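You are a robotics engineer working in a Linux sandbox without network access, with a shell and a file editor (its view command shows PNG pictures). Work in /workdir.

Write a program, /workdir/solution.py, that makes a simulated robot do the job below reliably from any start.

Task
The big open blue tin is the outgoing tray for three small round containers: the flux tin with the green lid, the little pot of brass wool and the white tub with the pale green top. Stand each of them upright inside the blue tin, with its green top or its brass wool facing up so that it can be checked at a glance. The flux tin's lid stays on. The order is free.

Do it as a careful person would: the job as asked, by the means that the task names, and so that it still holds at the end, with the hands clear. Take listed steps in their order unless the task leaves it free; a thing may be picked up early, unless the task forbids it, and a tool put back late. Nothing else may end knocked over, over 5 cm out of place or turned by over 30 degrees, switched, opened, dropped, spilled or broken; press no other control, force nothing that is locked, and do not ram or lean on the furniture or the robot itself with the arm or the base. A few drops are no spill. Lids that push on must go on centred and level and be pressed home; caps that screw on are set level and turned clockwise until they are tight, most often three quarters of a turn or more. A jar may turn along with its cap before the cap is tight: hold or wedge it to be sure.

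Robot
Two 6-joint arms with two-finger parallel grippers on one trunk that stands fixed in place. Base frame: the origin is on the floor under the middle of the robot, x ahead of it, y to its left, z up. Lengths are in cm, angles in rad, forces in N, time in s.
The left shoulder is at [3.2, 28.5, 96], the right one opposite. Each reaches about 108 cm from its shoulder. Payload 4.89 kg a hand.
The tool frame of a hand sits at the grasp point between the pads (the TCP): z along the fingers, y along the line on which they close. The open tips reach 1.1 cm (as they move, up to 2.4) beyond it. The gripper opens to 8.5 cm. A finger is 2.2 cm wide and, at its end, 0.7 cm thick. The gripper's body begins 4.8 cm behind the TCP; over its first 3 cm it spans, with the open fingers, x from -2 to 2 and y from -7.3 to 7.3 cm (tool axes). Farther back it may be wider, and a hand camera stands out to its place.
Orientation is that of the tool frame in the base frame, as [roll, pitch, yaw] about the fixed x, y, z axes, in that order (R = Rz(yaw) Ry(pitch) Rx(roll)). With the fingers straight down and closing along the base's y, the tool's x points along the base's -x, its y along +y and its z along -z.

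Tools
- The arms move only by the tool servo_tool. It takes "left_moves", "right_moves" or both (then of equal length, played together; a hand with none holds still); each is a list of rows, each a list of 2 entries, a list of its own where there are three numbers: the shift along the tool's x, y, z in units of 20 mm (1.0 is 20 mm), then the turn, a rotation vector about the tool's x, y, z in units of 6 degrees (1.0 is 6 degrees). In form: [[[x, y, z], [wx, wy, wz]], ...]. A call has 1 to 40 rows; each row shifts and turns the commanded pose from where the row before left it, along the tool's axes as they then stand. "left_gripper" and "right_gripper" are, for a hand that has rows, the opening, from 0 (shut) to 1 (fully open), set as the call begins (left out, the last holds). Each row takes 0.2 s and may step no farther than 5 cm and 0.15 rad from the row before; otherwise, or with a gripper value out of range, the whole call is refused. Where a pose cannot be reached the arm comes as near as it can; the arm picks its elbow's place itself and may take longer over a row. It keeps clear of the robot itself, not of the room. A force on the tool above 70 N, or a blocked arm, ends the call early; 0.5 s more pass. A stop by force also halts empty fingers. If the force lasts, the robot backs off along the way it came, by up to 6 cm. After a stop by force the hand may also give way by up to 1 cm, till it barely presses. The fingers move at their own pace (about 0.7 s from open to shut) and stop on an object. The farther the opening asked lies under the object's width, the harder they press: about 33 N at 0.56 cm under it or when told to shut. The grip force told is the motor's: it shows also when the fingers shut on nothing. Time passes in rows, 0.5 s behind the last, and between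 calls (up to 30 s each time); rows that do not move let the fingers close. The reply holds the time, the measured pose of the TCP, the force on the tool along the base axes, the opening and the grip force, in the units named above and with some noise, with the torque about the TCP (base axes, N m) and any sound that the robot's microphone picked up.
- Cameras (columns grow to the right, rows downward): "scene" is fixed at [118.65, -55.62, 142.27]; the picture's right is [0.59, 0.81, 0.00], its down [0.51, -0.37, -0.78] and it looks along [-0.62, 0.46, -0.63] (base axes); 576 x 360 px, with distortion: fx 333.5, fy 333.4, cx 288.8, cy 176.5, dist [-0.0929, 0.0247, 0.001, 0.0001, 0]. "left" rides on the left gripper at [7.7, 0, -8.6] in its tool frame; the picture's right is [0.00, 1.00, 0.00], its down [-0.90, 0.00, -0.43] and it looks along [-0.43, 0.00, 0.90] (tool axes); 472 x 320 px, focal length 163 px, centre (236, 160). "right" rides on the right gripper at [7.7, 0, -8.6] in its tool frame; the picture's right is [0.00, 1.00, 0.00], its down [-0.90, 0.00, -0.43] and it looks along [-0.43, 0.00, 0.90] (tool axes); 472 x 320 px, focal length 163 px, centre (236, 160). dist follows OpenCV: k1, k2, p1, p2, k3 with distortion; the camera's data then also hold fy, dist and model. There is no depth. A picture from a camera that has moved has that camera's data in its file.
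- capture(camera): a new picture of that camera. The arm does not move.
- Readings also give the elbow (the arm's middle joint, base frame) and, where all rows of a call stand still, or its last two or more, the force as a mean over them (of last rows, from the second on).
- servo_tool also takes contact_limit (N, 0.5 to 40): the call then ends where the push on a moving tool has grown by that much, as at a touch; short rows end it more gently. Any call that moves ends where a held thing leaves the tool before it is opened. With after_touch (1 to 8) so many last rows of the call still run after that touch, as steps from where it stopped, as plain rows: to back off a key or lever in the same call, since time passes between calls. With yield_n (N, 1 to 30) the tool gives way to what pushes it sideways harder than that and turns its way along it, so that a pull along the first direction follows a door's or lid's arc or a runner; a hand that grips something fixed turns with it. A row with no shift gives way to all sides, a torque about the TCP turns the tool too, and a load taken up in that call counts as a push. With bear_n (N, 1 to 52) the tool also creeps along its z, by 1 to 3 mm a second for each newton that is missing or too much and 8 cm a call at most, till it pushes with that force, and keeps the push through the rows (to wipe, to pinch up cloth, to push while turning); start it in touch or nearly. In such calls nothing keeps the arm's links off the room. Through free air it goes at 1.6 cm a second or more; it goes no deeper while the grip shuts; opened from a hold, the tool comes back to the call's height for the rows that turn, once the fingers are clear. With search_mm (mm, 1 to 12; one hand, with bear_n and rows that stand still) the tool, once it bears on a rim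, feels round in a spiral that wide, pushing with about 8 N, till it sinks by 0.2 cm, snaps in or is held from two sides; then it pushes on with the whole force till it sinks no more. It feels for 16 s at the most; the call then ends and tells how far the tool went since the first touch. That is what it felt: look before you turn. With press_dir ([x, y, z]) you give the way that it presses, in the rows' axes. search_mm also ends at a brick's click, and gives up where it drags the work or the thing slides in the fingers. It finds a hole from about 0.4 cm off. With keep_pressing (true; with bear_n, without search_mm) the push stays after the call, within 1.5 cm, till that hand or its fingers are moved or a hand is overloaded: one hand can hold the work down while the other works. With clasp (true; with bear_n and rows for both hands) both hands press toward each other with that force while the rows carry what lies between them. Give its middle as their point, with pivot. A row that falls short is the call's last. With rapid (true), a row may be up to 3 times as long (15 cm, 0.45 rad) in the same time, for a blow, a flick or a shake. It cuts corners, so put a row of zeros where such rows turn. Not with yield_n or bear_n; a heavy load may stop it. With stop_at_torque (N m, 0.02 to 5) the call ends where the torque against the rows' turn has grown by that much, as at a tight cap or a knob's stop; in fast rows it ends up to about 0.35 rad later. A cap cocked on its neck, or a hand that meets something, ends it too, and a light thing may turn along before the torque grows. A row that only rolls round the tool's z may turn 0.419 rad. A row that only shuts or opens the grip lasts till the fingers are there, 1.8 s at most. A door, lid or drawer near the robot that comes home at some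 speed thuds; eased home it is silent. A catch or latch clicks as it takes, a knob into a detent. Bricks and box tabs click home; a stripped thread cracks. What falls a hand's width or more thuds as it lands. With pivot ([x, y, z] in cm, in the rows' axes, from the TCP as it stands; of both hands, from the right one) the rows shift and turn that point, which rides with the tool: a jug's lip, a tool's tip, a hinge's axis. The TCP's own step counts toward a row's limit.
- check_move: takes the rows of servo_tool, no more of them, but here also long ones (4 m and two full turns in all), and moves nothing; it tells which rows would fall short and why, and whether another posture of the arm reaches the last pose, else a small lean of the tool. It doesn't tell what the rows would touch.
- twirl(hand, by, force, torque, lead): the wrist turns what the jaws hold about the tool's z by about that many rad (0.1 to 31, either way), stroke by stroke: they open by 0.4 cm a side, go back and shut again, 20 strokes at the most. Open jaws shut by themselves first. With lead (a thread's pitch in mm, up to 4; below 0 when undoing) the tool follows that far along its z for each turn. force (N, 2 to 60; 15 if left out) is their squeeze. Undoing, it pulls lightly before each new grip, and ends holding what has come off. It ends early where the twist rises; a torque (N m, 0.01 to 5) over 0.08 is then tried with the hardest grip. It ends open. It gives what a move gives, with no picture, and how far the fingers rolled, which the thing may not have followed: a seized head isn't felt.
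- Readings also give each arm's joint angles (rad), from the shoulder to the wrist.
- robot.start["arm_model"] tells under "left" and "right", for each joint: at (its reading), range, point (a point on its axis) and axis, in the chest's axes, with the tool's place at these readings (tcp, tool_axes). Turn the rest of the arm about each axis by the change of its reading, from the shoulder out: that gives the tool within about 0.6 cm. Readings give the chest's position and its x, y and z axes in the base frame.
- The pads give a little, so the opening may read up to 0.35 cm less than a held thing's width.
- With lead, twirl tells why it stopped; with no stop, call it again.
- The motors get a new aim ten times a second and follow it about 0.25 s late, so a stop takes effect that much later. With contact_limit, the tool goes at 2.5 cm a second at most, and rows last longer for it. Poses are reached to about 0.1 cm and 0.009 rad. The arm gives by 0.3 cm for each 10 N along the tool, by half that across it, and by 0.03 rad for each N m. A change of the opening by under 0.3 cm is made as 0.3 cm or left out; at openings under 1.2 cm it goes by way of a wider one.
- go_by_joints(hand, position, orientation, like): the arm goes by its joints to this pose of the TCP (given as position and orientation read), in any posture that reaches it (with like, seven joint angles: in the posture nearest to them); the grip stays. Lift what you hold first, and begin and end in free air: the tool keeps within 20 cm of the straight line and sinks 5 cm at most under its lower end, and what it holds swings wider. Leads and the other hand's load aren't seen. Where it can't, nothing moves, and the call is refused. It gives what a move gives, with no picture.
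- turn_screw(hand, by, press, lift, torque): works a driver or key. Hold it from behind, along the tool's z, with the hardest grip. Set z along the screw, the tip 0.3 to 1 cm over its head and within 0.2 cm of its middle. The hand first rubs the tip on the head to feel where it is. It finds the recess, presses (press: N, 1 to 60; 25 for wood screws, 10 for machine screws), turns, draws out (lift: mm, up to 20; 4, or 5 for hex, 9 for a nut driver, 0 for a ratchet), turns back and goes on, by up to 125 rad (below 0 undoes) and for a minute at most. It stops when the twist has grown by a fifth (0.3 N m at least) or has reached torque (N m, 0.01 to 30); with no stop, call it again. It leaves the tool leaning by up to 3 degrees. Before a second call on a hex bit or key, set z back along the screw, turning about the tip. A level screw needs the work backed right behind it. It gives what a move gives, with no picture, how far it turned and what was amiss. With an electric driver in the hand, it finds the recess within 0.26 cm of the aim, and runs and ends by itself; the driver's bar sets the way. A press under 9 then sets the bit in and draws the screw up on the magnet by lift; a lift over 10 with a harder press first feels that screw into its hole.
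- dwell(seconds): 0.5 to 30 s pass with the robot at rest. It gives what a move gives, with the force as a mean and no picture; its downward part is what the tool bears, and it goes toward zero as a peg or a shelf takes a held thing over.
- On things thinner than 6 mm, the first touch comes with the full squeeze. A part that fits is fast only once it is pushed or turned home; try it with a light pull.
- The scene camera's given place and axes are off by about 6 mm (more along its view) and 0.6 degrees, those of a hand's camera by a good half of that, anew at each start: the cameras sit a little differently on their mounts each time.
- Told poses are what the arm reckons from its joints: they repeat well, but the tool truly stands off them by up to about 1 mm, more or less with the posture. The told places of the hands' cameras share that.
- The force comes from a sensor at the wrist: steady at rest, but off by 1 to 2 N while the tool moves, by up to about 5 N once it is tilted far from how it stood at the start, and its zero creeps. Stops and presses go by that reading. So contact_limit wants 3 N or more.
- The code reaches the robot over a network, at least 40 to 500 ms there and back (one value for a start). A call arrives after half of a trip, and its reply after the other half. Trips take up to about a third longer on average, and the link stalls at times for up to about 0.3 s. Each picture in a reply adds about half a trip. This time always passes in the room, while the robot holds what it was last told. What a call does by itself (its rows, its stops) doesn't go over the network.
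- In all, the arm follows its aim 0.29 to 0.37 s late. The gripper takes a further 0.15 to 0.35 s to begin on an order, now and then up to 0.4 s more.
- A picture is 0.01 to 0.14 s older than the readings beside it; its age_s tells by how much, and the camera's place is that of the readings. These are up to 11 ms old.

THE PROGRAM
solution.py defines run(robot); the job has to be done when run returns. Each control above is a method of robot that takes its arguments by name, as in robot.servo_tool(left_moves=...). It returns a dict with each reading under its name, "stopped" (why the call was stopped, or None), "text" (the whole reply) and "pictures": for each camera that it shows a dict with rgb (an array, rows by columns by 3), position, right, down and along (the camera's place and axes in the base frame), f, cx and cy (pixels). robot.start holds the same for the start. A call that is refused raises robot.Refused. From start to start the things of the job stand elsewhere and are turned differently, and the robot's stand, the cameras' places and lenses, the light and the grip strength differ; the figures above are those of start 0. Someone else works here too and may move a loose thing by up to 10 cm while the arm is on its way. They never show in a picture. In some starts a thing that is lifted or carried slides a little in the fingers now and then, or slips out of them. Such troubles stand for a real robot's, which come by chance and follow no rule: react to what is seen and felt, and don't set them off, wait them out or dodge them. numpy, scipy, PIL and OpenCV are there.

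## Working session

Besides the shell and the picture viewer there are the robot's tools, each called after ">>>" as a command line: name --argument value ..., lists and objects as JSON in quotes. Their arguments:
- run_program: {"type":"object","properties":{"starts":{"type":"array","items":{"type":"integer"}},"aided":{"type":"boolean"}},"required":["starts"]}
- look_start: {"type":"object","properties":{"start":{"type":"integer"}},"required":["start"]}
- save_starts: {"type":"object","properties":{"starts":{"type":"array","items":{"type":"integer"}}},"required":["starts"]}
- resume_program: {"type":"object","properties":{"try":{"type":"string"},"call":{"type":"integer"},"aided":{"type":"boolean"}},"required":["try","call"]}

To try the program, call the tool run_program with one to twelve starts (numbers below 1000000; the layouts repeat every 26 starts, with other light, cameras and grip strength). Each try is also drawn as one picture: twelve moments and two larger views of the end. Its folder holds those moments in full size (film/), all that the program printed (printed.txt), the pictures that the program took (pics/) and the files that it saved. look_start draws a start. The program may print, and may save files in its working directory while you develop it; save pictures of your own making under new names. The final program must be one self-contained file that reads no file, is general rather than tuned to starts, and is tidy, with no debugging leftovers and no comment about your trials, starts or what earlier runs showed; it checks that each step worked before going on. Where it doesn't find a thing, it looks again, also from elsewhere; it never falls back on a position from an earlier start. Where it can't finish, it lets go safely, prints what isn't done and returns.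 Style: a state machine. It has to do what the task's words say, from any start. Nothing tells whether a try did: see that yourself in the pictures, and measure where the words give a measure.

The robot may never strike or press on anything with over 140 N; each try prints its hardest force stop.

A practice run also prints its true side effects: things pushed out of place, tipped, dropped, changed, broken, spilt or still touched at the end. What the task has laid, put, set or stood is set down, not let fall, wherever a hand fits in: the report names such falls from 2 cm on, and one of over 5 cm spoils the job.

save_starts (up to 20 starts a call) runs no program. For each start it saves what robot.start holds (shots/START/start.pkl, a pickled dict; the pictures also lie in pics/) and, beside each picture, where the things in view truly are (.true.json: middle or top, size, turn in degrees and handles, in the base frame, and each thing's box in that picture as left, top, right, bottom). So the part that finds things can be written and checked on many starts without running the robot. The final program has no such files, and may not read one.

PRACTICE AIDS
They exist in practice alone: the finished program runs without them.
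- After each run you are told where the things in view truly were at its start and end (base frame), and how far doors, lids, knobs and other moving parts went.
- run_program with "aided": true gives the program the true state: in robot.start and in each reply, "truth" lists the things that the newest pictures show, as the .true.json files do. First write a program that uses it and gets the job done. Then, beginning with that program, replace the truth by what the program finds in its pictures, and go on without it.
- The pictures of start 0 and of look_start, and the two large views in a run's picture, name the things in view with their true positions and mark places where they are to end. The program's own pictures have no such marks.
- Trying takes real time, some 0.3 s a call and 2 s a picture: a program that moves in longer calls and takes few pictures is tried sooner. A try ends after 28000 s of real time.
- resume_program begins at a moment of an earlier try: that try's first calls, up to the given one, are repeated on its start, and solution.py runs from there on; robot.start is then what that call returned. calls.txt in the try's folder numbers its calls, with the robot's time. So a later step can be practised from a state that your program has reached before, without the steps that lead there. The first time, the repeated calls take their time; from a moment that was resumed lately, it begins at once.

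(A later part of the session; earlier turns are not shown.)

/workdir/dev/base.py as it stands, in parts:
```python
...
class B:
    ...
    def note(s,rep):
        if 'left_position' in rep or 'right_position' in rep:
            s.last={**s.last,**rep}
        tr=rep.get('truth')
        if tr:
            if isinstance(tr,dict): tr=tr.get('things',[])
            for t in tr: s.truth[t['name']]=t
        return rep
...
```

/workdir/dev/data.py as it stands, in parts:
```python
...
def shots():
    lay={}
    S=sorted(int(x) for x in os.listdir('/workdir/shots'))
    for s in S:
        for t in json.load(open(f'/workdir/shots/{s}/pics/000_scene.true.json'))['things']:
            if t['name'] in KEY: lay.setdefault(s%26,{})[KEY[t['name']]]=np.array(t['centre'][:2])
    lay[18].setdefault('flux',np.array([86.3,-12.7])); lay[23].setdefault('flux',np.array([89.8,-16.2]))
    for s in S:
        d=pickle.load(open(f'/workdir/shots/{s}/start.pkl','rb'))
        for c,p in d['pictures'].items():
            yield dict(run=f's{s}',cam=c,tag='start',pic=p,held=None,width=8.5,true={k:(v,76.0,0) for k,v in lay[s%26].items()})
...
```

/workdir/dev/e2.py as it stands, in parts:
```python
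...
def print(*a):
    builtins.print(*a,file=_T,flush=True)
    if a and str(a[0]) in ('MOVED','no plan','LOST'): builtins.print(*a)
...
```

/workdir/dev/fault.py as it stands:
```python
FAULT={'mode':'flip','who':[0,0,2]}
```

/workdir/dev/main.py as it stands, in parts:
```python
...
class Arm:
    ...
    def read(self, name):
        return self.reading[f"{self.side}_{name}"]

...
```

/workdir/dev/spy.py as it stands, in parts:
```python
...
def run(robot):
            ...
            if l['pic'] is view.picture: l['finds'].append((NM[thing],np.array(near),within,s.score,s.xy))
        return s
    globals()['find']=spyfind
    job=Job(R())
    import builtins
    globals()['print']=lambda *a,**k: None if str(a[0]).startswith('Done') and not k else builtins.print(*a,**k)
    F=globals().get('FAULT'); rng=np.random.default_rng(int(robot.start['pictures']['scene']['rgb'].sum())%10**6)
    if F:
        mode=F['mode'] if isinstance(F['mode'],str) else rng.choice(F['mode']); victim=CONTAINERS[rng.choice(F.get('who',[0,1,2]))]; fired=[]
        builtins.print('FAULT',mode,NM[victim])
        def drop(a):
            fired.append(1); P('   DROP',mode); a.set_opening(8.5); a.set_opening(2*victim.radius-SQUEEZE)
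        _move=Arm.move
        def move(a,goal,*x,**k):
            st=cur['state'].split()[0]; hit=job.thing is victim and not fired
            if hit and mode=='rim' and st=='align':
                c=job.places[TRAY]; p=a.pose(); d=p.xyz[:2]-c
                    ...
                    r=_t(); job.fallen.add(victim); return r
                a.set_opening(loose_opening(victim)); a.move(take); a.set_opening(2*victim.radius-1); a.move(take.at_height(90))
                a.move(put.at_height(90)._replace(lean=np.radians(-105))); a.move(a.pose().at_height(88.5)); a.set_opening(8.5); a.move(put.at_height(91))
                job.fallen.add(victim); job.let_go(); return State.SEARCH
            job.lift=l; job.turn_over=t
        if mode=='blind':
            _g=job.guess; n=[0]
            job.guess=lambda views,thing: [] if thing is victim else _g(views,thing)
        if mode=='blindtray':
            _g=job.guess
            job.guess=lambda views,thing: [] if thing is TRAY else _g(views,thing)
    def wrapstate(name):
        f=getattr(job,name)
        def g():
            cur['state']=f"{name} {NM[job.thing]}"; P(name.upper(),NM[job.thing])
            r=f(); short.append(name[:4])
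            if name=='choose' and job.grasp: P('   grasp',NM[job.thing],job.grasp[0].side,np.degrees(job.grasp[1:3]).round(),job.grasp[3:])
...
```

>>> run_program --starts '[64,65,100,101,102,103,104,105,106,107]'

```text
start 64: the program ran to its end; ended at 215 s after 92 calls; force stops 0; side effects: none; picture: runs/017_start64/film.png
truly, at the start (base frame, cm): flux tin middle [89.8, -16.3, 76.9], turned -45.0 degrees; spares tin middle [65.6, -8.8, 80.2], turned -121.0 degrees; brass wool tip cleaner middle [40.7, 7.5, 77.2], turned 121.0 degrees; tub of degreasing paste middle [100.3, -38.0, 77.2], turned 9.0 degrees; brass wool middle [40.7, 7.5, 78.1], slid to -0.0 (shut 0.0, open 1.1); red meter lead middle [74.2, 11.1, 76.3]; black meter lead middle [63.0, 25.3, 76.3]; voltmeter dial middle [73.3, 23.8, 79.3], turned to 0.0 degrees (shut 0.0, open 90.0); blue voltmeter middle [74.2, 24.7, 77.4], turned -45.0 degrees; six volt battery middle [50.9, 36.1, 81.3], turned -48.0 degrees; red meter probe middle [79.4, 19.3, 76.6], turned -135.0 degrees; six volt battery middle [55.4, 40.0, 81.3], turned -44.0 degrees; black meter clip middle [71.7, 32.8, 76.6], turned -45.0 degrees; six volt battery middle [60.0, 44.0, 81.3], turned -40.0 degrees
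truly, at the end (base frame, cm): flux tin middle [61.2, -12.2, 77.3], turned 55.0 degrees; spares tin middle [65.6, -8.8, 80.2], turned -121.0 degrees; brass wool tip cleaner middle [68.9, -12.1, 77.6], turned -105.0 degrees; tub of degreasing paste middle [65.9, -5.0, 77.6], turned 34.0 degrees; six volt battery middle [50.9, 36.1, 81.3], turned -48.0 degrees; six volt battery middle [55.4, 40.0, 81.3], turned -44.0 degrees; six volt battery middle [60.0, 44.0, 81.3], turned -40.0 degrees; black meter lead middle [63.0, 25.3, 76.3]; black meter clip middle [71.7, 32.8, 76.6], turned -45.0 degrees; screw dish middle [73.5, 52.3, 78.1], turned -45.0 degrees
truly, parts that move: brass wool slides from 0 (shut) to 11 (open) mm: -0 at the start, -0 to -0 on the way, -0 at the end; voltmeter dial turns from 0 (shut) to 90 (open) degrees: 0 at the start, 0 to 0 on the way, 0 at the end; new power switch button slides from 0 (shut) to 3 (open) mm: -0 at the start, -0 to -0 on the way, -0 at the end; torch slider slides from 0 (shut) to 7 (open) mm: 0 at the start, 0 to 0 on the way, 0 at the end; worn power switch button slides from 0 (shut) to 3 (open) mm: -0 at the start, -0 to -0 on the way, -0 at the end; power strip switch turns from -12 (shut) to 12 (open) degrees: 12 at the start, 12 to 12 on the way, 12 at the end
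surv insp OK OK h OK choo fini

start 65: the program ran to its end; ended at 213 s after 120 calls; force stops 0; side effects: none; picture: runs/017_start65/film.png
truly, at the start (base frame, cm): flux tin middle [89.8, -16.3, 76.9], turned -45.0 degrees; spares tin middle [70.1, -6.9, 80.2], turned -31.0 degrees; brass wool tip cleaner middle [53.2, 8.8, 77.2], turned -1.0 degrees; tub of degreasing paste middle [80.4, -29.8, 77.2], turned -25.0 degrees; voltmeter dial middle [73.3, 23.8, 79.3], turned to 0.0 degrees (shut 0.0, open 90.0); black meter lead middle [63.0, 25.3, 76.3]; blue voltmeter middle [74.2, 24.7, 77.4], turned -45.0 degrees; brass wool middle [53.2, 8.8, 78.1], slid to -0.0 (shut 0.0, open 1.1); red meter lead middle [74.2, 11.1, 76.3]; red meter probe middle [79.4, 19.3, 76.6], turned -135.0 degrees; black meter clip middle [71.7, 32.8, 76.6], turned -45.0 degrees; six volt battery middle [50.9, 36.1, 81.3], turned -48.0 degrees; six volt battery middle [55.4, 40.0, 81.3], turned -44.0 degrees; six volt battery middle [60.0, 44.0, 81.3], turned -40.0 degrees; bulb cap middle [85.2, 42.1, 84.9], turned -45.0 degrees; bulb cap middle [89.7, 37.5, 84.9], turned -45.0 degrees
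truly, at the end (base frame, cm): spares tin middle [70.1, -6.9, 80.2], turned -31.0 degrees; brass wool tip cleaner middle [73.7, -10.6, 77.6], turned 106.0 degrees; tub of degreasing paste middle [70.1, -2.9, 77.6], turned -100.0 degrees; six volt battery middle [50.9, 36.1, 81.3], turned -48.0 degrees; six volt battery middle [55.4, 40.0, 81.3], turned -44.0 degrees; six volt battery middle [60.0, 44.0, 81.3], turned -40.0 degrees; black meter lead middle [63.0, 25.3, 76.3]; black meter clip middle [71.7, 32.8, 76.6], turned -45.0 degrees; screw dish middle [73.5, 52.3, 78.1], turned -45.0 degrees
truly, parts that move: voltmeter dial turns from 0 (shut) to 90 (open) degrees: 0 at the start, 0 to 0 on the way, 0 at the end; brass wool slides from 0 (shut) to 11 (open) mm: -0 at the start, -0 to -0 on the way, -0 at the end; new power switch button slides from 0 (shut) to 3 (open) mm: -0 at the start, -0 to -0 on the way, -0 at the end
The pot of brass wool slipped out of the fingers.
The pot of brass wool slipped out of the fingers.
surv insp h G reco sear G reco sear OK h OK OK choo fini

start 100: the program ran to its end; ended at 161 s after 88 calls; force stops 0; side effects: none; picture: runs/017_start100/film.png
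truly, at the start (base frame, cm): flux tin middle [86.3, -12.7, 76.9], turned -45.0 degrees; spares tin middle [59.7, 2.8, 80.2], turned -61.0 degrees; brass wool tip cleaner middle [46.8, 17.0, 77.2], turned 176.0 degrees; tub of degreasing paste middle [89.6, -36.5, 77.2], turned 179.0 degrees; brass wool middle [46.8, 17.0, 78.1], slid to -0.0 (shut 0.0, open 1.1); black meter lead middle [59.5, 28.9, 76.3]; voltmeter dial middle [69.7, 27.3, 79.3], turned to 0.0 degrees (shut 0.0, open 90.0); six volt battery middle [47.4, 39.6, 81.3], turned -48.0 degrees; red meter lead middle [70.7, 14.6, 76.3]; blue voltmeter middle [70.7, 28.3, 77.4], turned -45.0 degrees; six volt battery middle [51.9, 43.6, 81.3], turned -44.0 degrees; red meter probe middle [75.9, 22.9, 76.6], turned -135.0 degrees; black meter clip middle [68.2, 36.4, 76.6], turned -45.0 degrees; six volt battery middle [56.4, 47.5, 81.3], turned -40.0 degrees; flux tin lid middle [86.3, -12.7, 77.6], turned -45.0 degrees
truly, at the end (base frame, cm): flux tin middle [55.4, 0.1, 77.3], turned 75.0 degrees; spares tin middle [59.8, 2.8, 80.2], turned -61.0 degrees; brass wool tip cleaner middle [63.3, -0.8, 77.6], turned -123.0 degrees; tub of degreasing paste middle [59.2, 6.9, 77.6], turned 164.0 degrees; six volt battery middle [47.4, 39.6, 81.3], turned -48.0 degrees; six volt battery middle [51.9, 43.6, 81.3], turned -44.0 degrees; six volt battery middle [56.4, 47.5, 81.3], turned -40.0 degrees; black meter lead middle [59.5, 28.9, 76.3]; black meter clip middle [68.2, 36.4, 76.6], turned -45.0 degrees; screw dish middle [70.0, 55.9, 78.1], turned -45.0 degrees; voltmeter dial middle [69.7, 27.3, 79.3], turned to 0.0 degrees (shut 0.0, open 90.0); blue voltmeter middle [70.7, 28.3, 77.4], turned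 -45.0 degrees
truly, parts that move: brass wool slides from 0 (shut) to 11 (open) mm: -0 at the start, -0 to -0 on the way, -0 at the end; voltmeter dial turns from 0 (shut) to 90 (open) degrees: 0 at the start, 0 to 0 on the way, 0 at the end; new power switch button slides from 0 (shut) to 3 (open) mm: -0 at the start, -0 to -0 on the way, -0 at the end; torch slider slides from 0 (shut) to 7 (open) mm: 0 at the start, 0 to 0 on the way, 0 at the end; soldering iron switch turns from -12 (shut) to 12 (open) degrees: -12 at the start, -12 to -12 on the way, -12 at the end
surv insp h OK h OK h OK choo fini

start 101: the program ran to its end; ended at 199 s after 83 calls; force stops 0; side effects: none; picture: runs/017_start101/film.png
truly, at the start (base frame, cm): flux tin middle [89.8, -16.2, 76.9], turned -45.0 degrees; spares tin middle [72.3, -6.3, 80.2], turned 136.0 degrees; brass wool tip cleaner middle [54.4, 8.2, 77.2], turned 37.0 degrees; tub of degreasing paste middle [84.1, -25.8, 77.2], turned -112.0 degrees; brass wool middle [54.4, 8.2, 78.1], slid to -0.0 (shut 0.0, open 1.1); black meter lead middle [63.0, 25.3, 76.3]; voltmeter dial middle [73.2, 23.8, 79.3], turned to 0.0 degrees (shut 0.0, open 90.0); red meter lead middle [74.2, 11.1, 76.3]; six volt battery middle [50.9, 36.1, 81.3], turned -48.0 degrees; blue voltmeter middle [74.2, 24.8, 77.4], turned -45.0 degrees; red meter probe middle [79.4, 19.4, 76.6], turned -135.0 degrees; six volt battery middle [55.4, 40.0, 81.3], turned -44.0 degrees; black meter clip middle [71.7, 32.9, 76.6], turned -45.0 degrees; six volt battery middle [59.9, 44.0, 81.3], turned -40.0 degrees; unfinished LED bulb middle [85.2, 42.1, 80.9], turned -45.0 degrees; unfinished LED bulb middle [89.7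, 37.6, 80.9], turned -45.0 degrees
truly, at the end (base frame, cm): flux tin middle [68.1, -8.8, 77.3], turned 75.0 degrees; spares tin middle [72.3, -6.3, 80.2], turned 136.0 degrees; brass wool tip cleaner middle [75.8, -10.1, 77.6], turned 152.0 degrees; tub of degreasing paste middle [72.3, -2.4, 77.6], turned -156.0 degrees; six volt battery middle [50.9, 36.1, 81.3], turned -48.0 degrees; six volt battery middle [55.4, 40.0, 81.3], turned -44.0 degrees; six volt battery middle [59.9, 44.0, 81.3], turned -40.0 degrees; black meter lead middle [63.0, 25.3, 76.3]; black meter clip middle [71.7, 32.9, 76.6], turned -45.0 degrees
truly, parts that move: brass wool slides from 0 (shut) to 11 (open) mm: -0 at the start, -0 to -0 on the way, -0 at the end; voltmeter dial turns from 0 (shut) to 90 (open) degrees: 0 at the start, 0 to 0 on the way, 0 at the end; new power switch button slides from 0 (shut) to 3 (open) mm: -0 at the start, -0 to -0 on the way, -0 at the end
surv insp OK OK OK choo fini

start 102: the program ran to its end; ended at 186 s after 93 calls; force stops 0; side effects: none; picture: runs/017_start102/film.png
truly, at the start (base frame, cm): flux tin middle [93.3, -12.7, 76.9], turned -45.0 degrees; spares tin middle [73.1, -2.0, 80.2], turned 38.0 degrees; brass wool tip cleaner middle [55.6, 4.3, 77.2], turned 20.0 degrees; tub of degreasing paste middle [94.4, -34.4, 77.2], turned -11.0 degrees; voltmeter dial middle [76.8, 27.3, 79.3], turned to 0.0 degrees (shut 0.0, open 90.0); red meter lead middle [77.7, 14.6, 76.3]; black meter lead middle [66.6, 28.9, 76.3]; blue voltmeter middle [77.8, 28.3, 77.4], turned -45.0 degrees; brass wool middle [55.6, 4.3, 78.1], slid to -0.0 (shut 0.0, open 1.1); red meter probe middle [83.0, 22.9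, 76.6], turned -135.0 degrees; black meter clip middle [75.3, 36.4, 76.6], turned -45.0 degrees; six volt battery middle [54.4, 39.6, 81.3], turned -48.0 degrees; six volt battery middle [59.0, 43.6, 81.3], turned -44.0 degrees; six volt battery middle [63.5, 47.5, 81.3], turned -40.0 degrees; bulb cap middle [93.3, 41.1, 84.9], turned -45.0 degrees; bulb cap middle [88.7, 45.6, 84.9], turned -45.0 degrees
truly, at the end (base frame, cm): spares tin middle [73.1, -2.0, 80.2], turned 38.0 degrees; brass wool tip cleaner middle [77.1, -4.7, 77.6], turned 55.0 degrees; tub of degreasing paste middle [72.1, 2.0, 77.6], turned -1.0 degrees; six volt battery middle [54.4, 39.6, 81.3], turned -48.0 degrees; six volt battery middle [59.0, 43.6, 81.3], turned -44.0 degrees; six volt battery middle [63.5, 47.5, 81.3], turned -40.0 degrees; black meter lead middle [66.6, 28.9, 76.3]
truly, parts that move: voltmeter dial turns from 0 (shut) to 90 (open) degrees: 0 at the start, 0 to 0 on the way, 0 at the end; brass wool slides from 0 (shut) to 11 (open) mm: -0 at the start, -0 to -0 on the way, -0 at the end; worn power switch button slides from 0 (shut) to 3 (open) mm: -0 at the start, -0 to -0 on the way, -0 at the end; new power switch button slides from 0 (shut) to 3 (open) mm: -0 at the start, -0 to -0 on the way, -0 at the end
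surv insp d h OK h OK h OK choo fini

start 103: the program ran to its end; ended at 174 s after 78 calls; force stops 0; side effects: none; picture: runs/017_start103/film.png
truly, at the start (base frame, cm): flux tin middle [89.8, -9.2, 76.9], turned -45.0 degrees; spares tin middle [72.0, -1.1, 80.2], turned 136.0 degrees; brass wool tip cleaner middle [54.5, 13.2, 77.2], turned -23.0 degrees; tub of degreasing paste middle [92.4, -37.0, 77.2], turned -86.0 degrees; brass wool middle [54.5, 13.2, 78.1], slid to -0.0 (shut 0.0, open 1.1); red meter lead middle [74.2, 18.1, 76.3]; black meter lead middle [63.0, 32.4, 76.3]; voltmeter dial middle [73.3, 30.8, 79.3], turned to 0.0 degrees (shut 0.0, open 90.0); six volt battery middle [50.9, 43.1, 81.3], turned -48.0 degrees; blue voltmeter middle [74.2, 31.8, 77.4], turned -45.0 degrees; red meter probe middle [79.4, 26.4, 76.6], turned -135.0 degrees; flux tin lid middle [89.8, -9.2, 77.6], turned -45.0 degrees
truly, at the end (base frame, cm): spares tin middle [72.0, -1.1, 80.2], turned 136.0 degrees; brass wool tip cleaner middle [75.6, -4.6, 77.6], turned 92.0 degrees; tub of degreasing paste middle [71.8, 2.6, 77.6], turned -91.0 degrees; six volt battery middle [50.9, 43.1, 81.3], turned -48.0 degrees; six volt battery middle [55.4, 47.1, 81.3], turned -44.0 degrees; six volt battery middle [60.0, 51.1, 81.3], turned -40.0 degrees; black meter lead middle [63.0, 32.4, 76.3]; black meter clip middle [71.7, 39.9, 76.6], turned -45.0 degrees; voltmeter dial middle [73.3, 30.8, 79.3], turned to 0.0 degrees (shut 0.0, open 90.0)
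truly, parts that move: brass wool slides from 0 (shut) to 11 (open) mm: -0 at the start, -0 to -0 on the way, -0 at the end; voltmeter dial turns from 0 (shut) to 90 (open) degrees: 0 at the start, 0 to 0 on the way, 0 at the end; new power switch button slides from 0 (shut) to 3 (open) mm: -0 at the start, -0 to -0 on the way, -0 at the end; worn power switch button slides from 0 (shut) to 3 (open) mm: -0 at the start, -0 to -0 on the way, -0 at the end
surv insp OK OK OK choo fini

start 104: the program ran to its end; ended at 237 s after 126 calls; force stops 0; side effects: none; picture: runs/017_start104/film.png
truly, at the start (base frame, cm): flux tin middle [86.3, -12.7, 76.9], turned -45.0 degrees; spares tin middle [60.8, -2.5, 80.2], turned -147.0 degrees; brass wool tip cleaner middle [37.0, 12.9, 77.2], turned -103.0 degrees; tub of degreasing paste middle [91.9, -22.1, 77.2], turned 3.0 degrees; brass wool middle [37.0, 12.9, 78.1], slid to -0.0 (shut 0.0, open 1.1); voltmeter dial middle [69.7, 27.3, 79.3], turned to 0.0 degrees (shut 0.0, open 90.0); black meter lead middle [59.5, 28.8, 76.3]; red meter lead middle [70.7, 14.6, 76.3]; flux tin lid middle [86.3, -12.7, 77.6], turned -45.0 degrees; six volt battery middle [47.4, 39.6, 81.3], turned -48.0 degrees; blue voltmeter middle [70.7, 28.3, 77.4], turned -45.0 degrees; red meter probe middle [75.9, 22.9, 76.6], turned -135.0 degrees; six volt battery middle [51.9, 43.6, 81.3], turned -44.0 degrees; black meter clip middle [68.2, 36.4, 76.6], turned -45.0 degrees; six volt battery middle [56.4, 47.5, 81.3], turned -40.0 degrees
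truly, at the end (base frame, cm): flux tin middle [64.2, 2.0, 77.3], turned -89.0 degrees; spares tin middle [60.8, -2.5, 80.2], turned -147.0 degrees; brass wool tip cleaner middle [64.2, -6.0, 77.6], turned -29.0 degrees; tub of degreasing paste middle [57.0, -2.6, 77.6], turned 78.0 degrees; six volt battery middle [47.4, 39.6, 81.3], turned -48.0 degrees; six volt battery middle [51.9, 43.6, 81.3], turned -44.0 degrees; six volt battery middle [56.4, 47.5, 81.3], turned -40.0 degrees; black meter lead middle [59.5, 28.8, 76.3]; black meter clip middle [68.2, 36.4, 76.6], turned -45.0 degrees; screw dish middle [70.0, 55.9, 78.1], turned -45.0 degrees; voltmeter dial middle [69.7, 27.3, 79.3], turned to 0.0 degrees (shut 0.0, open 90.0); blue voltmeter middle [70.7, 28.3, 77.4], turned -45.0 degrees
truly, parts that move: brass wool slides from 0 (shut) to 11 (open) mm: -0 at the start, -0 to -0 on the way, -0 at the end; voltmeter dial turns from 0 (shut) to 90 (open) degrees: 0 at the start, 0 to 0 on the way, 0 at the end; new power switch button slides from 0 (shut) to 3 (open) mm: -0 at the start, -0 to -0 on the way, -0 at the end; worn power switch button slides from 0 (shut) to 3 (open) mm: -0 at the start, -0 to -0 on the way, -0 at the end; fan speed slider slides from 0 (shut) to 5 (open) mm: 0 at the start, 0 to 0 on the way, 0 at the end
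The flux tin slipped out of the fingers.
The flux tin slipped out of the fingers.
surv insp h d OK h OK G reco sear G reco sear OK choo fini

start 105: the program ran to its end; ended at 268 s after 123 calls; force stops 0; side effects: none; picture: runs/017_start105/film.png
truly, at the start (base frame, cm): flux tin middle [89.8, -16.2, 76.9], turned -45.0 degrees; spares tin middle [63.1, -7.5, 80.2], turned 38.0 degrees; brass wool tip cleaner middle [39.5, 8.0, 77.2], turned -132.0 degrees; tub of degreasing paste middle [84.8, -31.7, 77.2], turned 58.0 degrees; voltmeter dial middle [73.2, 23.8, 79.3], turned to 0.0 degrees (shut 0.0, open 90.0); blue voltmeter middle [74.2, 24.8, 77.4], turned -45.0 degrees; black meter lead middle [63.0, 25.3, 76.3]; black meter clip middle [71.7, 32.9, 76.6], turned -45.0 degrees; red meter probe middle [79.4, 19.4, 76.6], turned -135.0 degrees; red meter lead middle [74.2, 11.1, 76.3]; six volt battery middle [55.4, 40.0, 81.3], turned -44.0 degrees; six volt battery middle [50.9, 36.1, 81.3], turned -48.0 degrees; six volt battery middle [59.9, 44.0, 81.3], turned -40.0 degrees; bulb cap middle [85.2, 42.1, 84.9], turned -45.0 degrees; bulb cap middle [89.7, 37.6, 84.9], turned -45.0 degrees; unfinished LED bulb middle [85.2, 42.1, 80.9], turned -45.0 degrees
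truly, at the end (base frame, cm): spares tin middle [63.1, -7.5, 80.2], turned 38.0 degrees; brass wool tip cleaner middle [66.7, -10.9, 77.6], turned 6.0 degrees; tub of degreasing paste middle [62.8, -3.3, 77.6], turned 22.0 degrees; six volt battery middle [50.9, 36.1, 81.3], turned -48.0 degrees; six volt battery middle [55.4, 40.0, 81.3], turned -44.0 degrees; six volt battery middle [59.9, 44.0, 81.3], turned -40.0 degrees; black meter lead middle [63.0, 25.3, 76.3]; black meter clip middle [71.7, 32.9, 76.6], turned -45.0 degrees; screw dish middle [73.5, 52.4, 78.1], turned -45.0 degrees
truly, parts that move: voltmeter dial turns from 0 (shut) to 90 (open) degrees: 0 at the start, 0 to 0 on the way, 0 at the end; brass wool slides from 0 (shut) to 11 (open) mm: -0 at the start, -0 to -0 on the way, -0 at the end; new power switch button slides from 0 (shut) to 3 (open) mm: -0 at the start, -0 to -0 on the way, -0 at the end
The pot of brass wool slipped out of the fingers.
The pot of brass wool slipped out of the fingers.
surv insp h G reco sear G reco sear OK h OK OK choo fini

start 106: the program ran to its end; ended at 209 s after 104 calls; force stops 0; side effects: none; picture: runs/017_start106/film.png
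truly, at the start (base frame, cm): flux tin middle [93.3, -5.7, 76.9], turned -45.0 degrees; spares tin middle [69.4, 0.9, 80.2], turned 61.0 degrees; brass wool tip cleaner middle [49.6, 25.7, 77.2], turned -54.0 degrees; tub of degreasing paste middle [81.7, -14.0, 77.2], turned 62.0 degrees; brass wool middle [49.6, 25.7, 78.1], slid to -0.0 (shut 0.0, open 1.1); black meter lead middle [66.6, 35.9, 76.3]; six volt battery middle [54.4, 46.7, 81.3], turned -48.0 degrees; red meter lead middle [77.7, 21.7, 76.3]; voltmeter dial middle [76.8, 34.4, 79.3], turned to 0.0 degrees (shut 0.0, open 90.0); six volt battery middle [59.0, 50.6, 81.3], turned -44.0 degrees; blue voltmeter middle [77.8, 35.4, 77.4], turned -45.0 degrees; red meter probe middle [83.0, 29.9, 76.6], turned -135.0 degrees; black meter clip middle [75.3, 43.5, 76.6], turned -45.0 degrees; six volt battery middle [63.5, 54.6, 81.3], turned -40.0 degrees; flux tin lid middle [93.3, -5.7, 77.6], turned -45.0 degrees
truly, at the end (base frame, cm): spares tin middle [69.4, 0.9, 80.2], turned 61.0 degrees; brass wool tip cleaner middle [72.1, -3.5, 77.6], turned 71.0 degrees; tub of degreasing paste middle [70.0, 4.4, 77.6], turned -1.0 degrees; six volt battery middle [54.4, 46.7, 81.3], turned -48.0 degrees; six volt battery middle [59.0, 50.6, 81.3], turned -44.0 degrees; six volt battery middle [63.5, 54.6, 81.3], turned -40.0 degrees; black meter lead middle [66.6, 35.9, 76.3]
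truly, parts that move: brass wool slides from 0 (shut) to 11 (open) mm: -0 at the start, -0 to -0 on the way, -0 at the end; voltmeter dial turns from 0 (shut) to 90 (open) degrees: 0 at the start, 0 to 0 on the way, 0 at the end; new power switch button slides from 0 (shut) to 3 (open) mm: -0 at the start, -0 to -0 on the way, -0 at the end
The flux tin slipped out of the fingers.
surv insp h OK h OK G reco sear OK choo fini

start 107: the program ran to its end; ended at 220 s after 96 calls; force stops 0; side effects: none; picture: runs/017_start107/film.png
truly, at the start (base frame, cm): flux tin middle [93.3, -12.7, 76.9], turned -45.0 degrees; spares tin middle [69.5, -2.0, 80.2], turned -138.0 degrees; brass wool tip cleaner middle [53.9, 21.2, 77.2], turned 1.0 degrees; tub of degreasing paste middle [99.5, -22.2, 77.2], turned -113.0 degrees; six volt battery middle [54.4, 39.6, 81.3], turned -48.0 degrees; brass wool middle [53.9, 21.2, 78.1], slid to -0.0 (shut 0.0, open 1.1); six volt battery middle [59.0, 43.6, 81.3], turned -44.0 degrees; voltmeter dial middle [76.8, 27.3, 79.3], turned to 0.0 degrees (shut 0.0, open 90.0); black meter lead middle [66.6, 28.9, 76.3]; six volt battery middle [63.5, 47.5, 81.3], turned -40.0 degrees; blue voltmeter middle [77.8, 28.3, 77.4], turned -45.0 degrees; black meter clip middle [75.3, 36.4, 76.6], turned -45.0 degrees; red meter probe middle [83.0, 22.9, 76.6], turned -135.0 degrees; red meter lead middle [77.7, 14.6, 76.3]; bulb cap middle [88.7, 45.6, 84.9], turned -45.0 degrees; bulb cap middle [93.3, 41.1, 84.9], turned -45.0 degrees
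truly, at the end (base frame, cm): flux tin middle [64.4, -4.3, 77.3], turned 80.0 degrees; spares tin middle [69.5, -2.0, 80.2], turned -138.0 degrees; brass wool tip cleaner middle [71.8, -6.6, 77.6], turned 116.0 degrees; tub of degreasing paste middle [70.5, 1.3, 77.6], turned -114.0 degrees; six volt battery middle [54.4, 39.6, 81.3], turned -48.0 degrees; six volt battery middle [59.0, 43.6, 81.3], turned -44.0 degrees; six volt battery middle [63.5, 47.5, 81.3], turned -40.0 degrees; black meter lead middle [66.6, 28.9, 76.3]
truly, parts that move: brass wool slides from 0 (shut) to 11 (open) mm: -0 at the start, -0 to -0 on the way, -0 at the end; voltmeter dial turns from 0 (shut) to 90 (open) degrees: 0 at the start, 0 to 0 on the way, 0 at the end; new power switch button slides from 0 (shut) to 3 (open) mm: -0 at the start, -0 to -0 on the way, -0 at the end; worn power switch button slides from 0 (shut) to 3 (open) mm: -0 at the start, -0 to -0 on the way, -0 at the end
The pot of brass wool slipped out of the fingers.
surv insp G reco sear OK OK OK choo fini
```

```bash
cd /workdir && ls runs/017_start103/pics | tail -4; cat > dev/ends.py <<'EOF'
import sys,glob,json,os,cv2,numpy as np
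# montage of the last hand picture of each try
tiles=[]
for d in sorted(glob.glob(sys.argv[1]),key=lambda d:(d.split('_')[0],int(d.split('start')[1]))):
    f=[p for p in sorted(glob.glob(d+'/pics/*.png')) if 'scene' not in p][-1]
    im=cv2.imread(f)[0:190,131:341]; im=cv2.resize(im,None,fx=1.25,fy=1.25,interpolation=cv2.INTER_CUBIC)
    cv2.putText(im,d.split('start')[1],(3,16),0,0.6,(0,255,255),2); tiles.append(im)
n=6
while len(tiles)%n: tiles.append(np.zeros_like(tiles[0]))
cv2.imwrite('v/ends.png',np.vstack([np.hstack(tiles[i:i+n]) for i in range(0,len(tiles),n)]))
EOF
python3 dev/ends.py 'runs/017_*'
```

```text
088_right.json
088_right.png
099_right.json
099_right.png
```

View /workdir/v/ends.png

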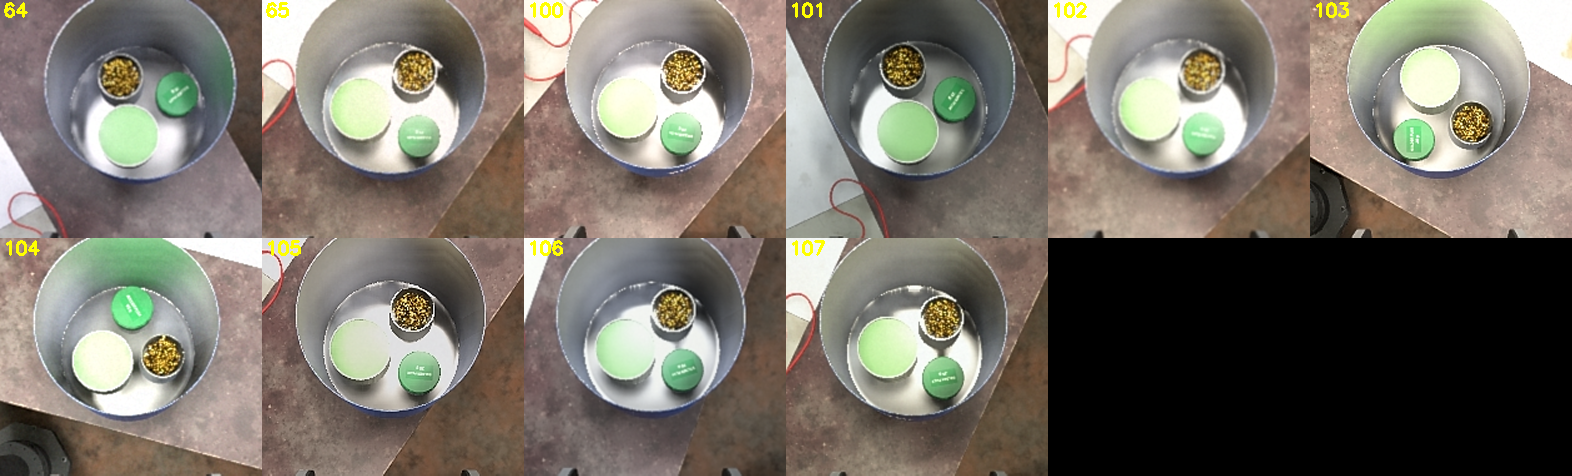

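```bash
cd /workdir && python3 - <<'EOF'
p=open('dev/spy.py').read()
p=p.replace("mode=F['mode'] if isinstance(F['mode'],str) else rng.choice(F['mode']);","mode=F['mode'] if isinstance(F['mode'],str) else F['mode'][round(robot.start['left_position'][0],2)] if isinstance(F['mode'],dict) else rng.choice(F['mode']);")
open('dev/spy.py','w').write(p)
import pickle
m=dict(zip([10,11,12,15,16,17,18,19],['noseat','noseat','blind','blindtray','rim','rim','rim','rim']))
d={round(pickle.load(open(f'shots/{s}/start.pkl','rb'))['left_position'][0],2):v for s,v in m.items()}
print(d); open('dev/fault.py','w').write(f"FAULT={{'mode':{d}}}\n")
EOF
cat dev/main.py dev/fault.py dev/spy.py > solution.py && python3 -c "import solution"
```

```text
{54.14: 'noseat', 57.32: 'noseat', 57.06: 'blind', 67.73: 'blindtray', 58.08: 'rim', 64.41: 'rim', 50.69: 'rim', 56.49: 'rim'}
```

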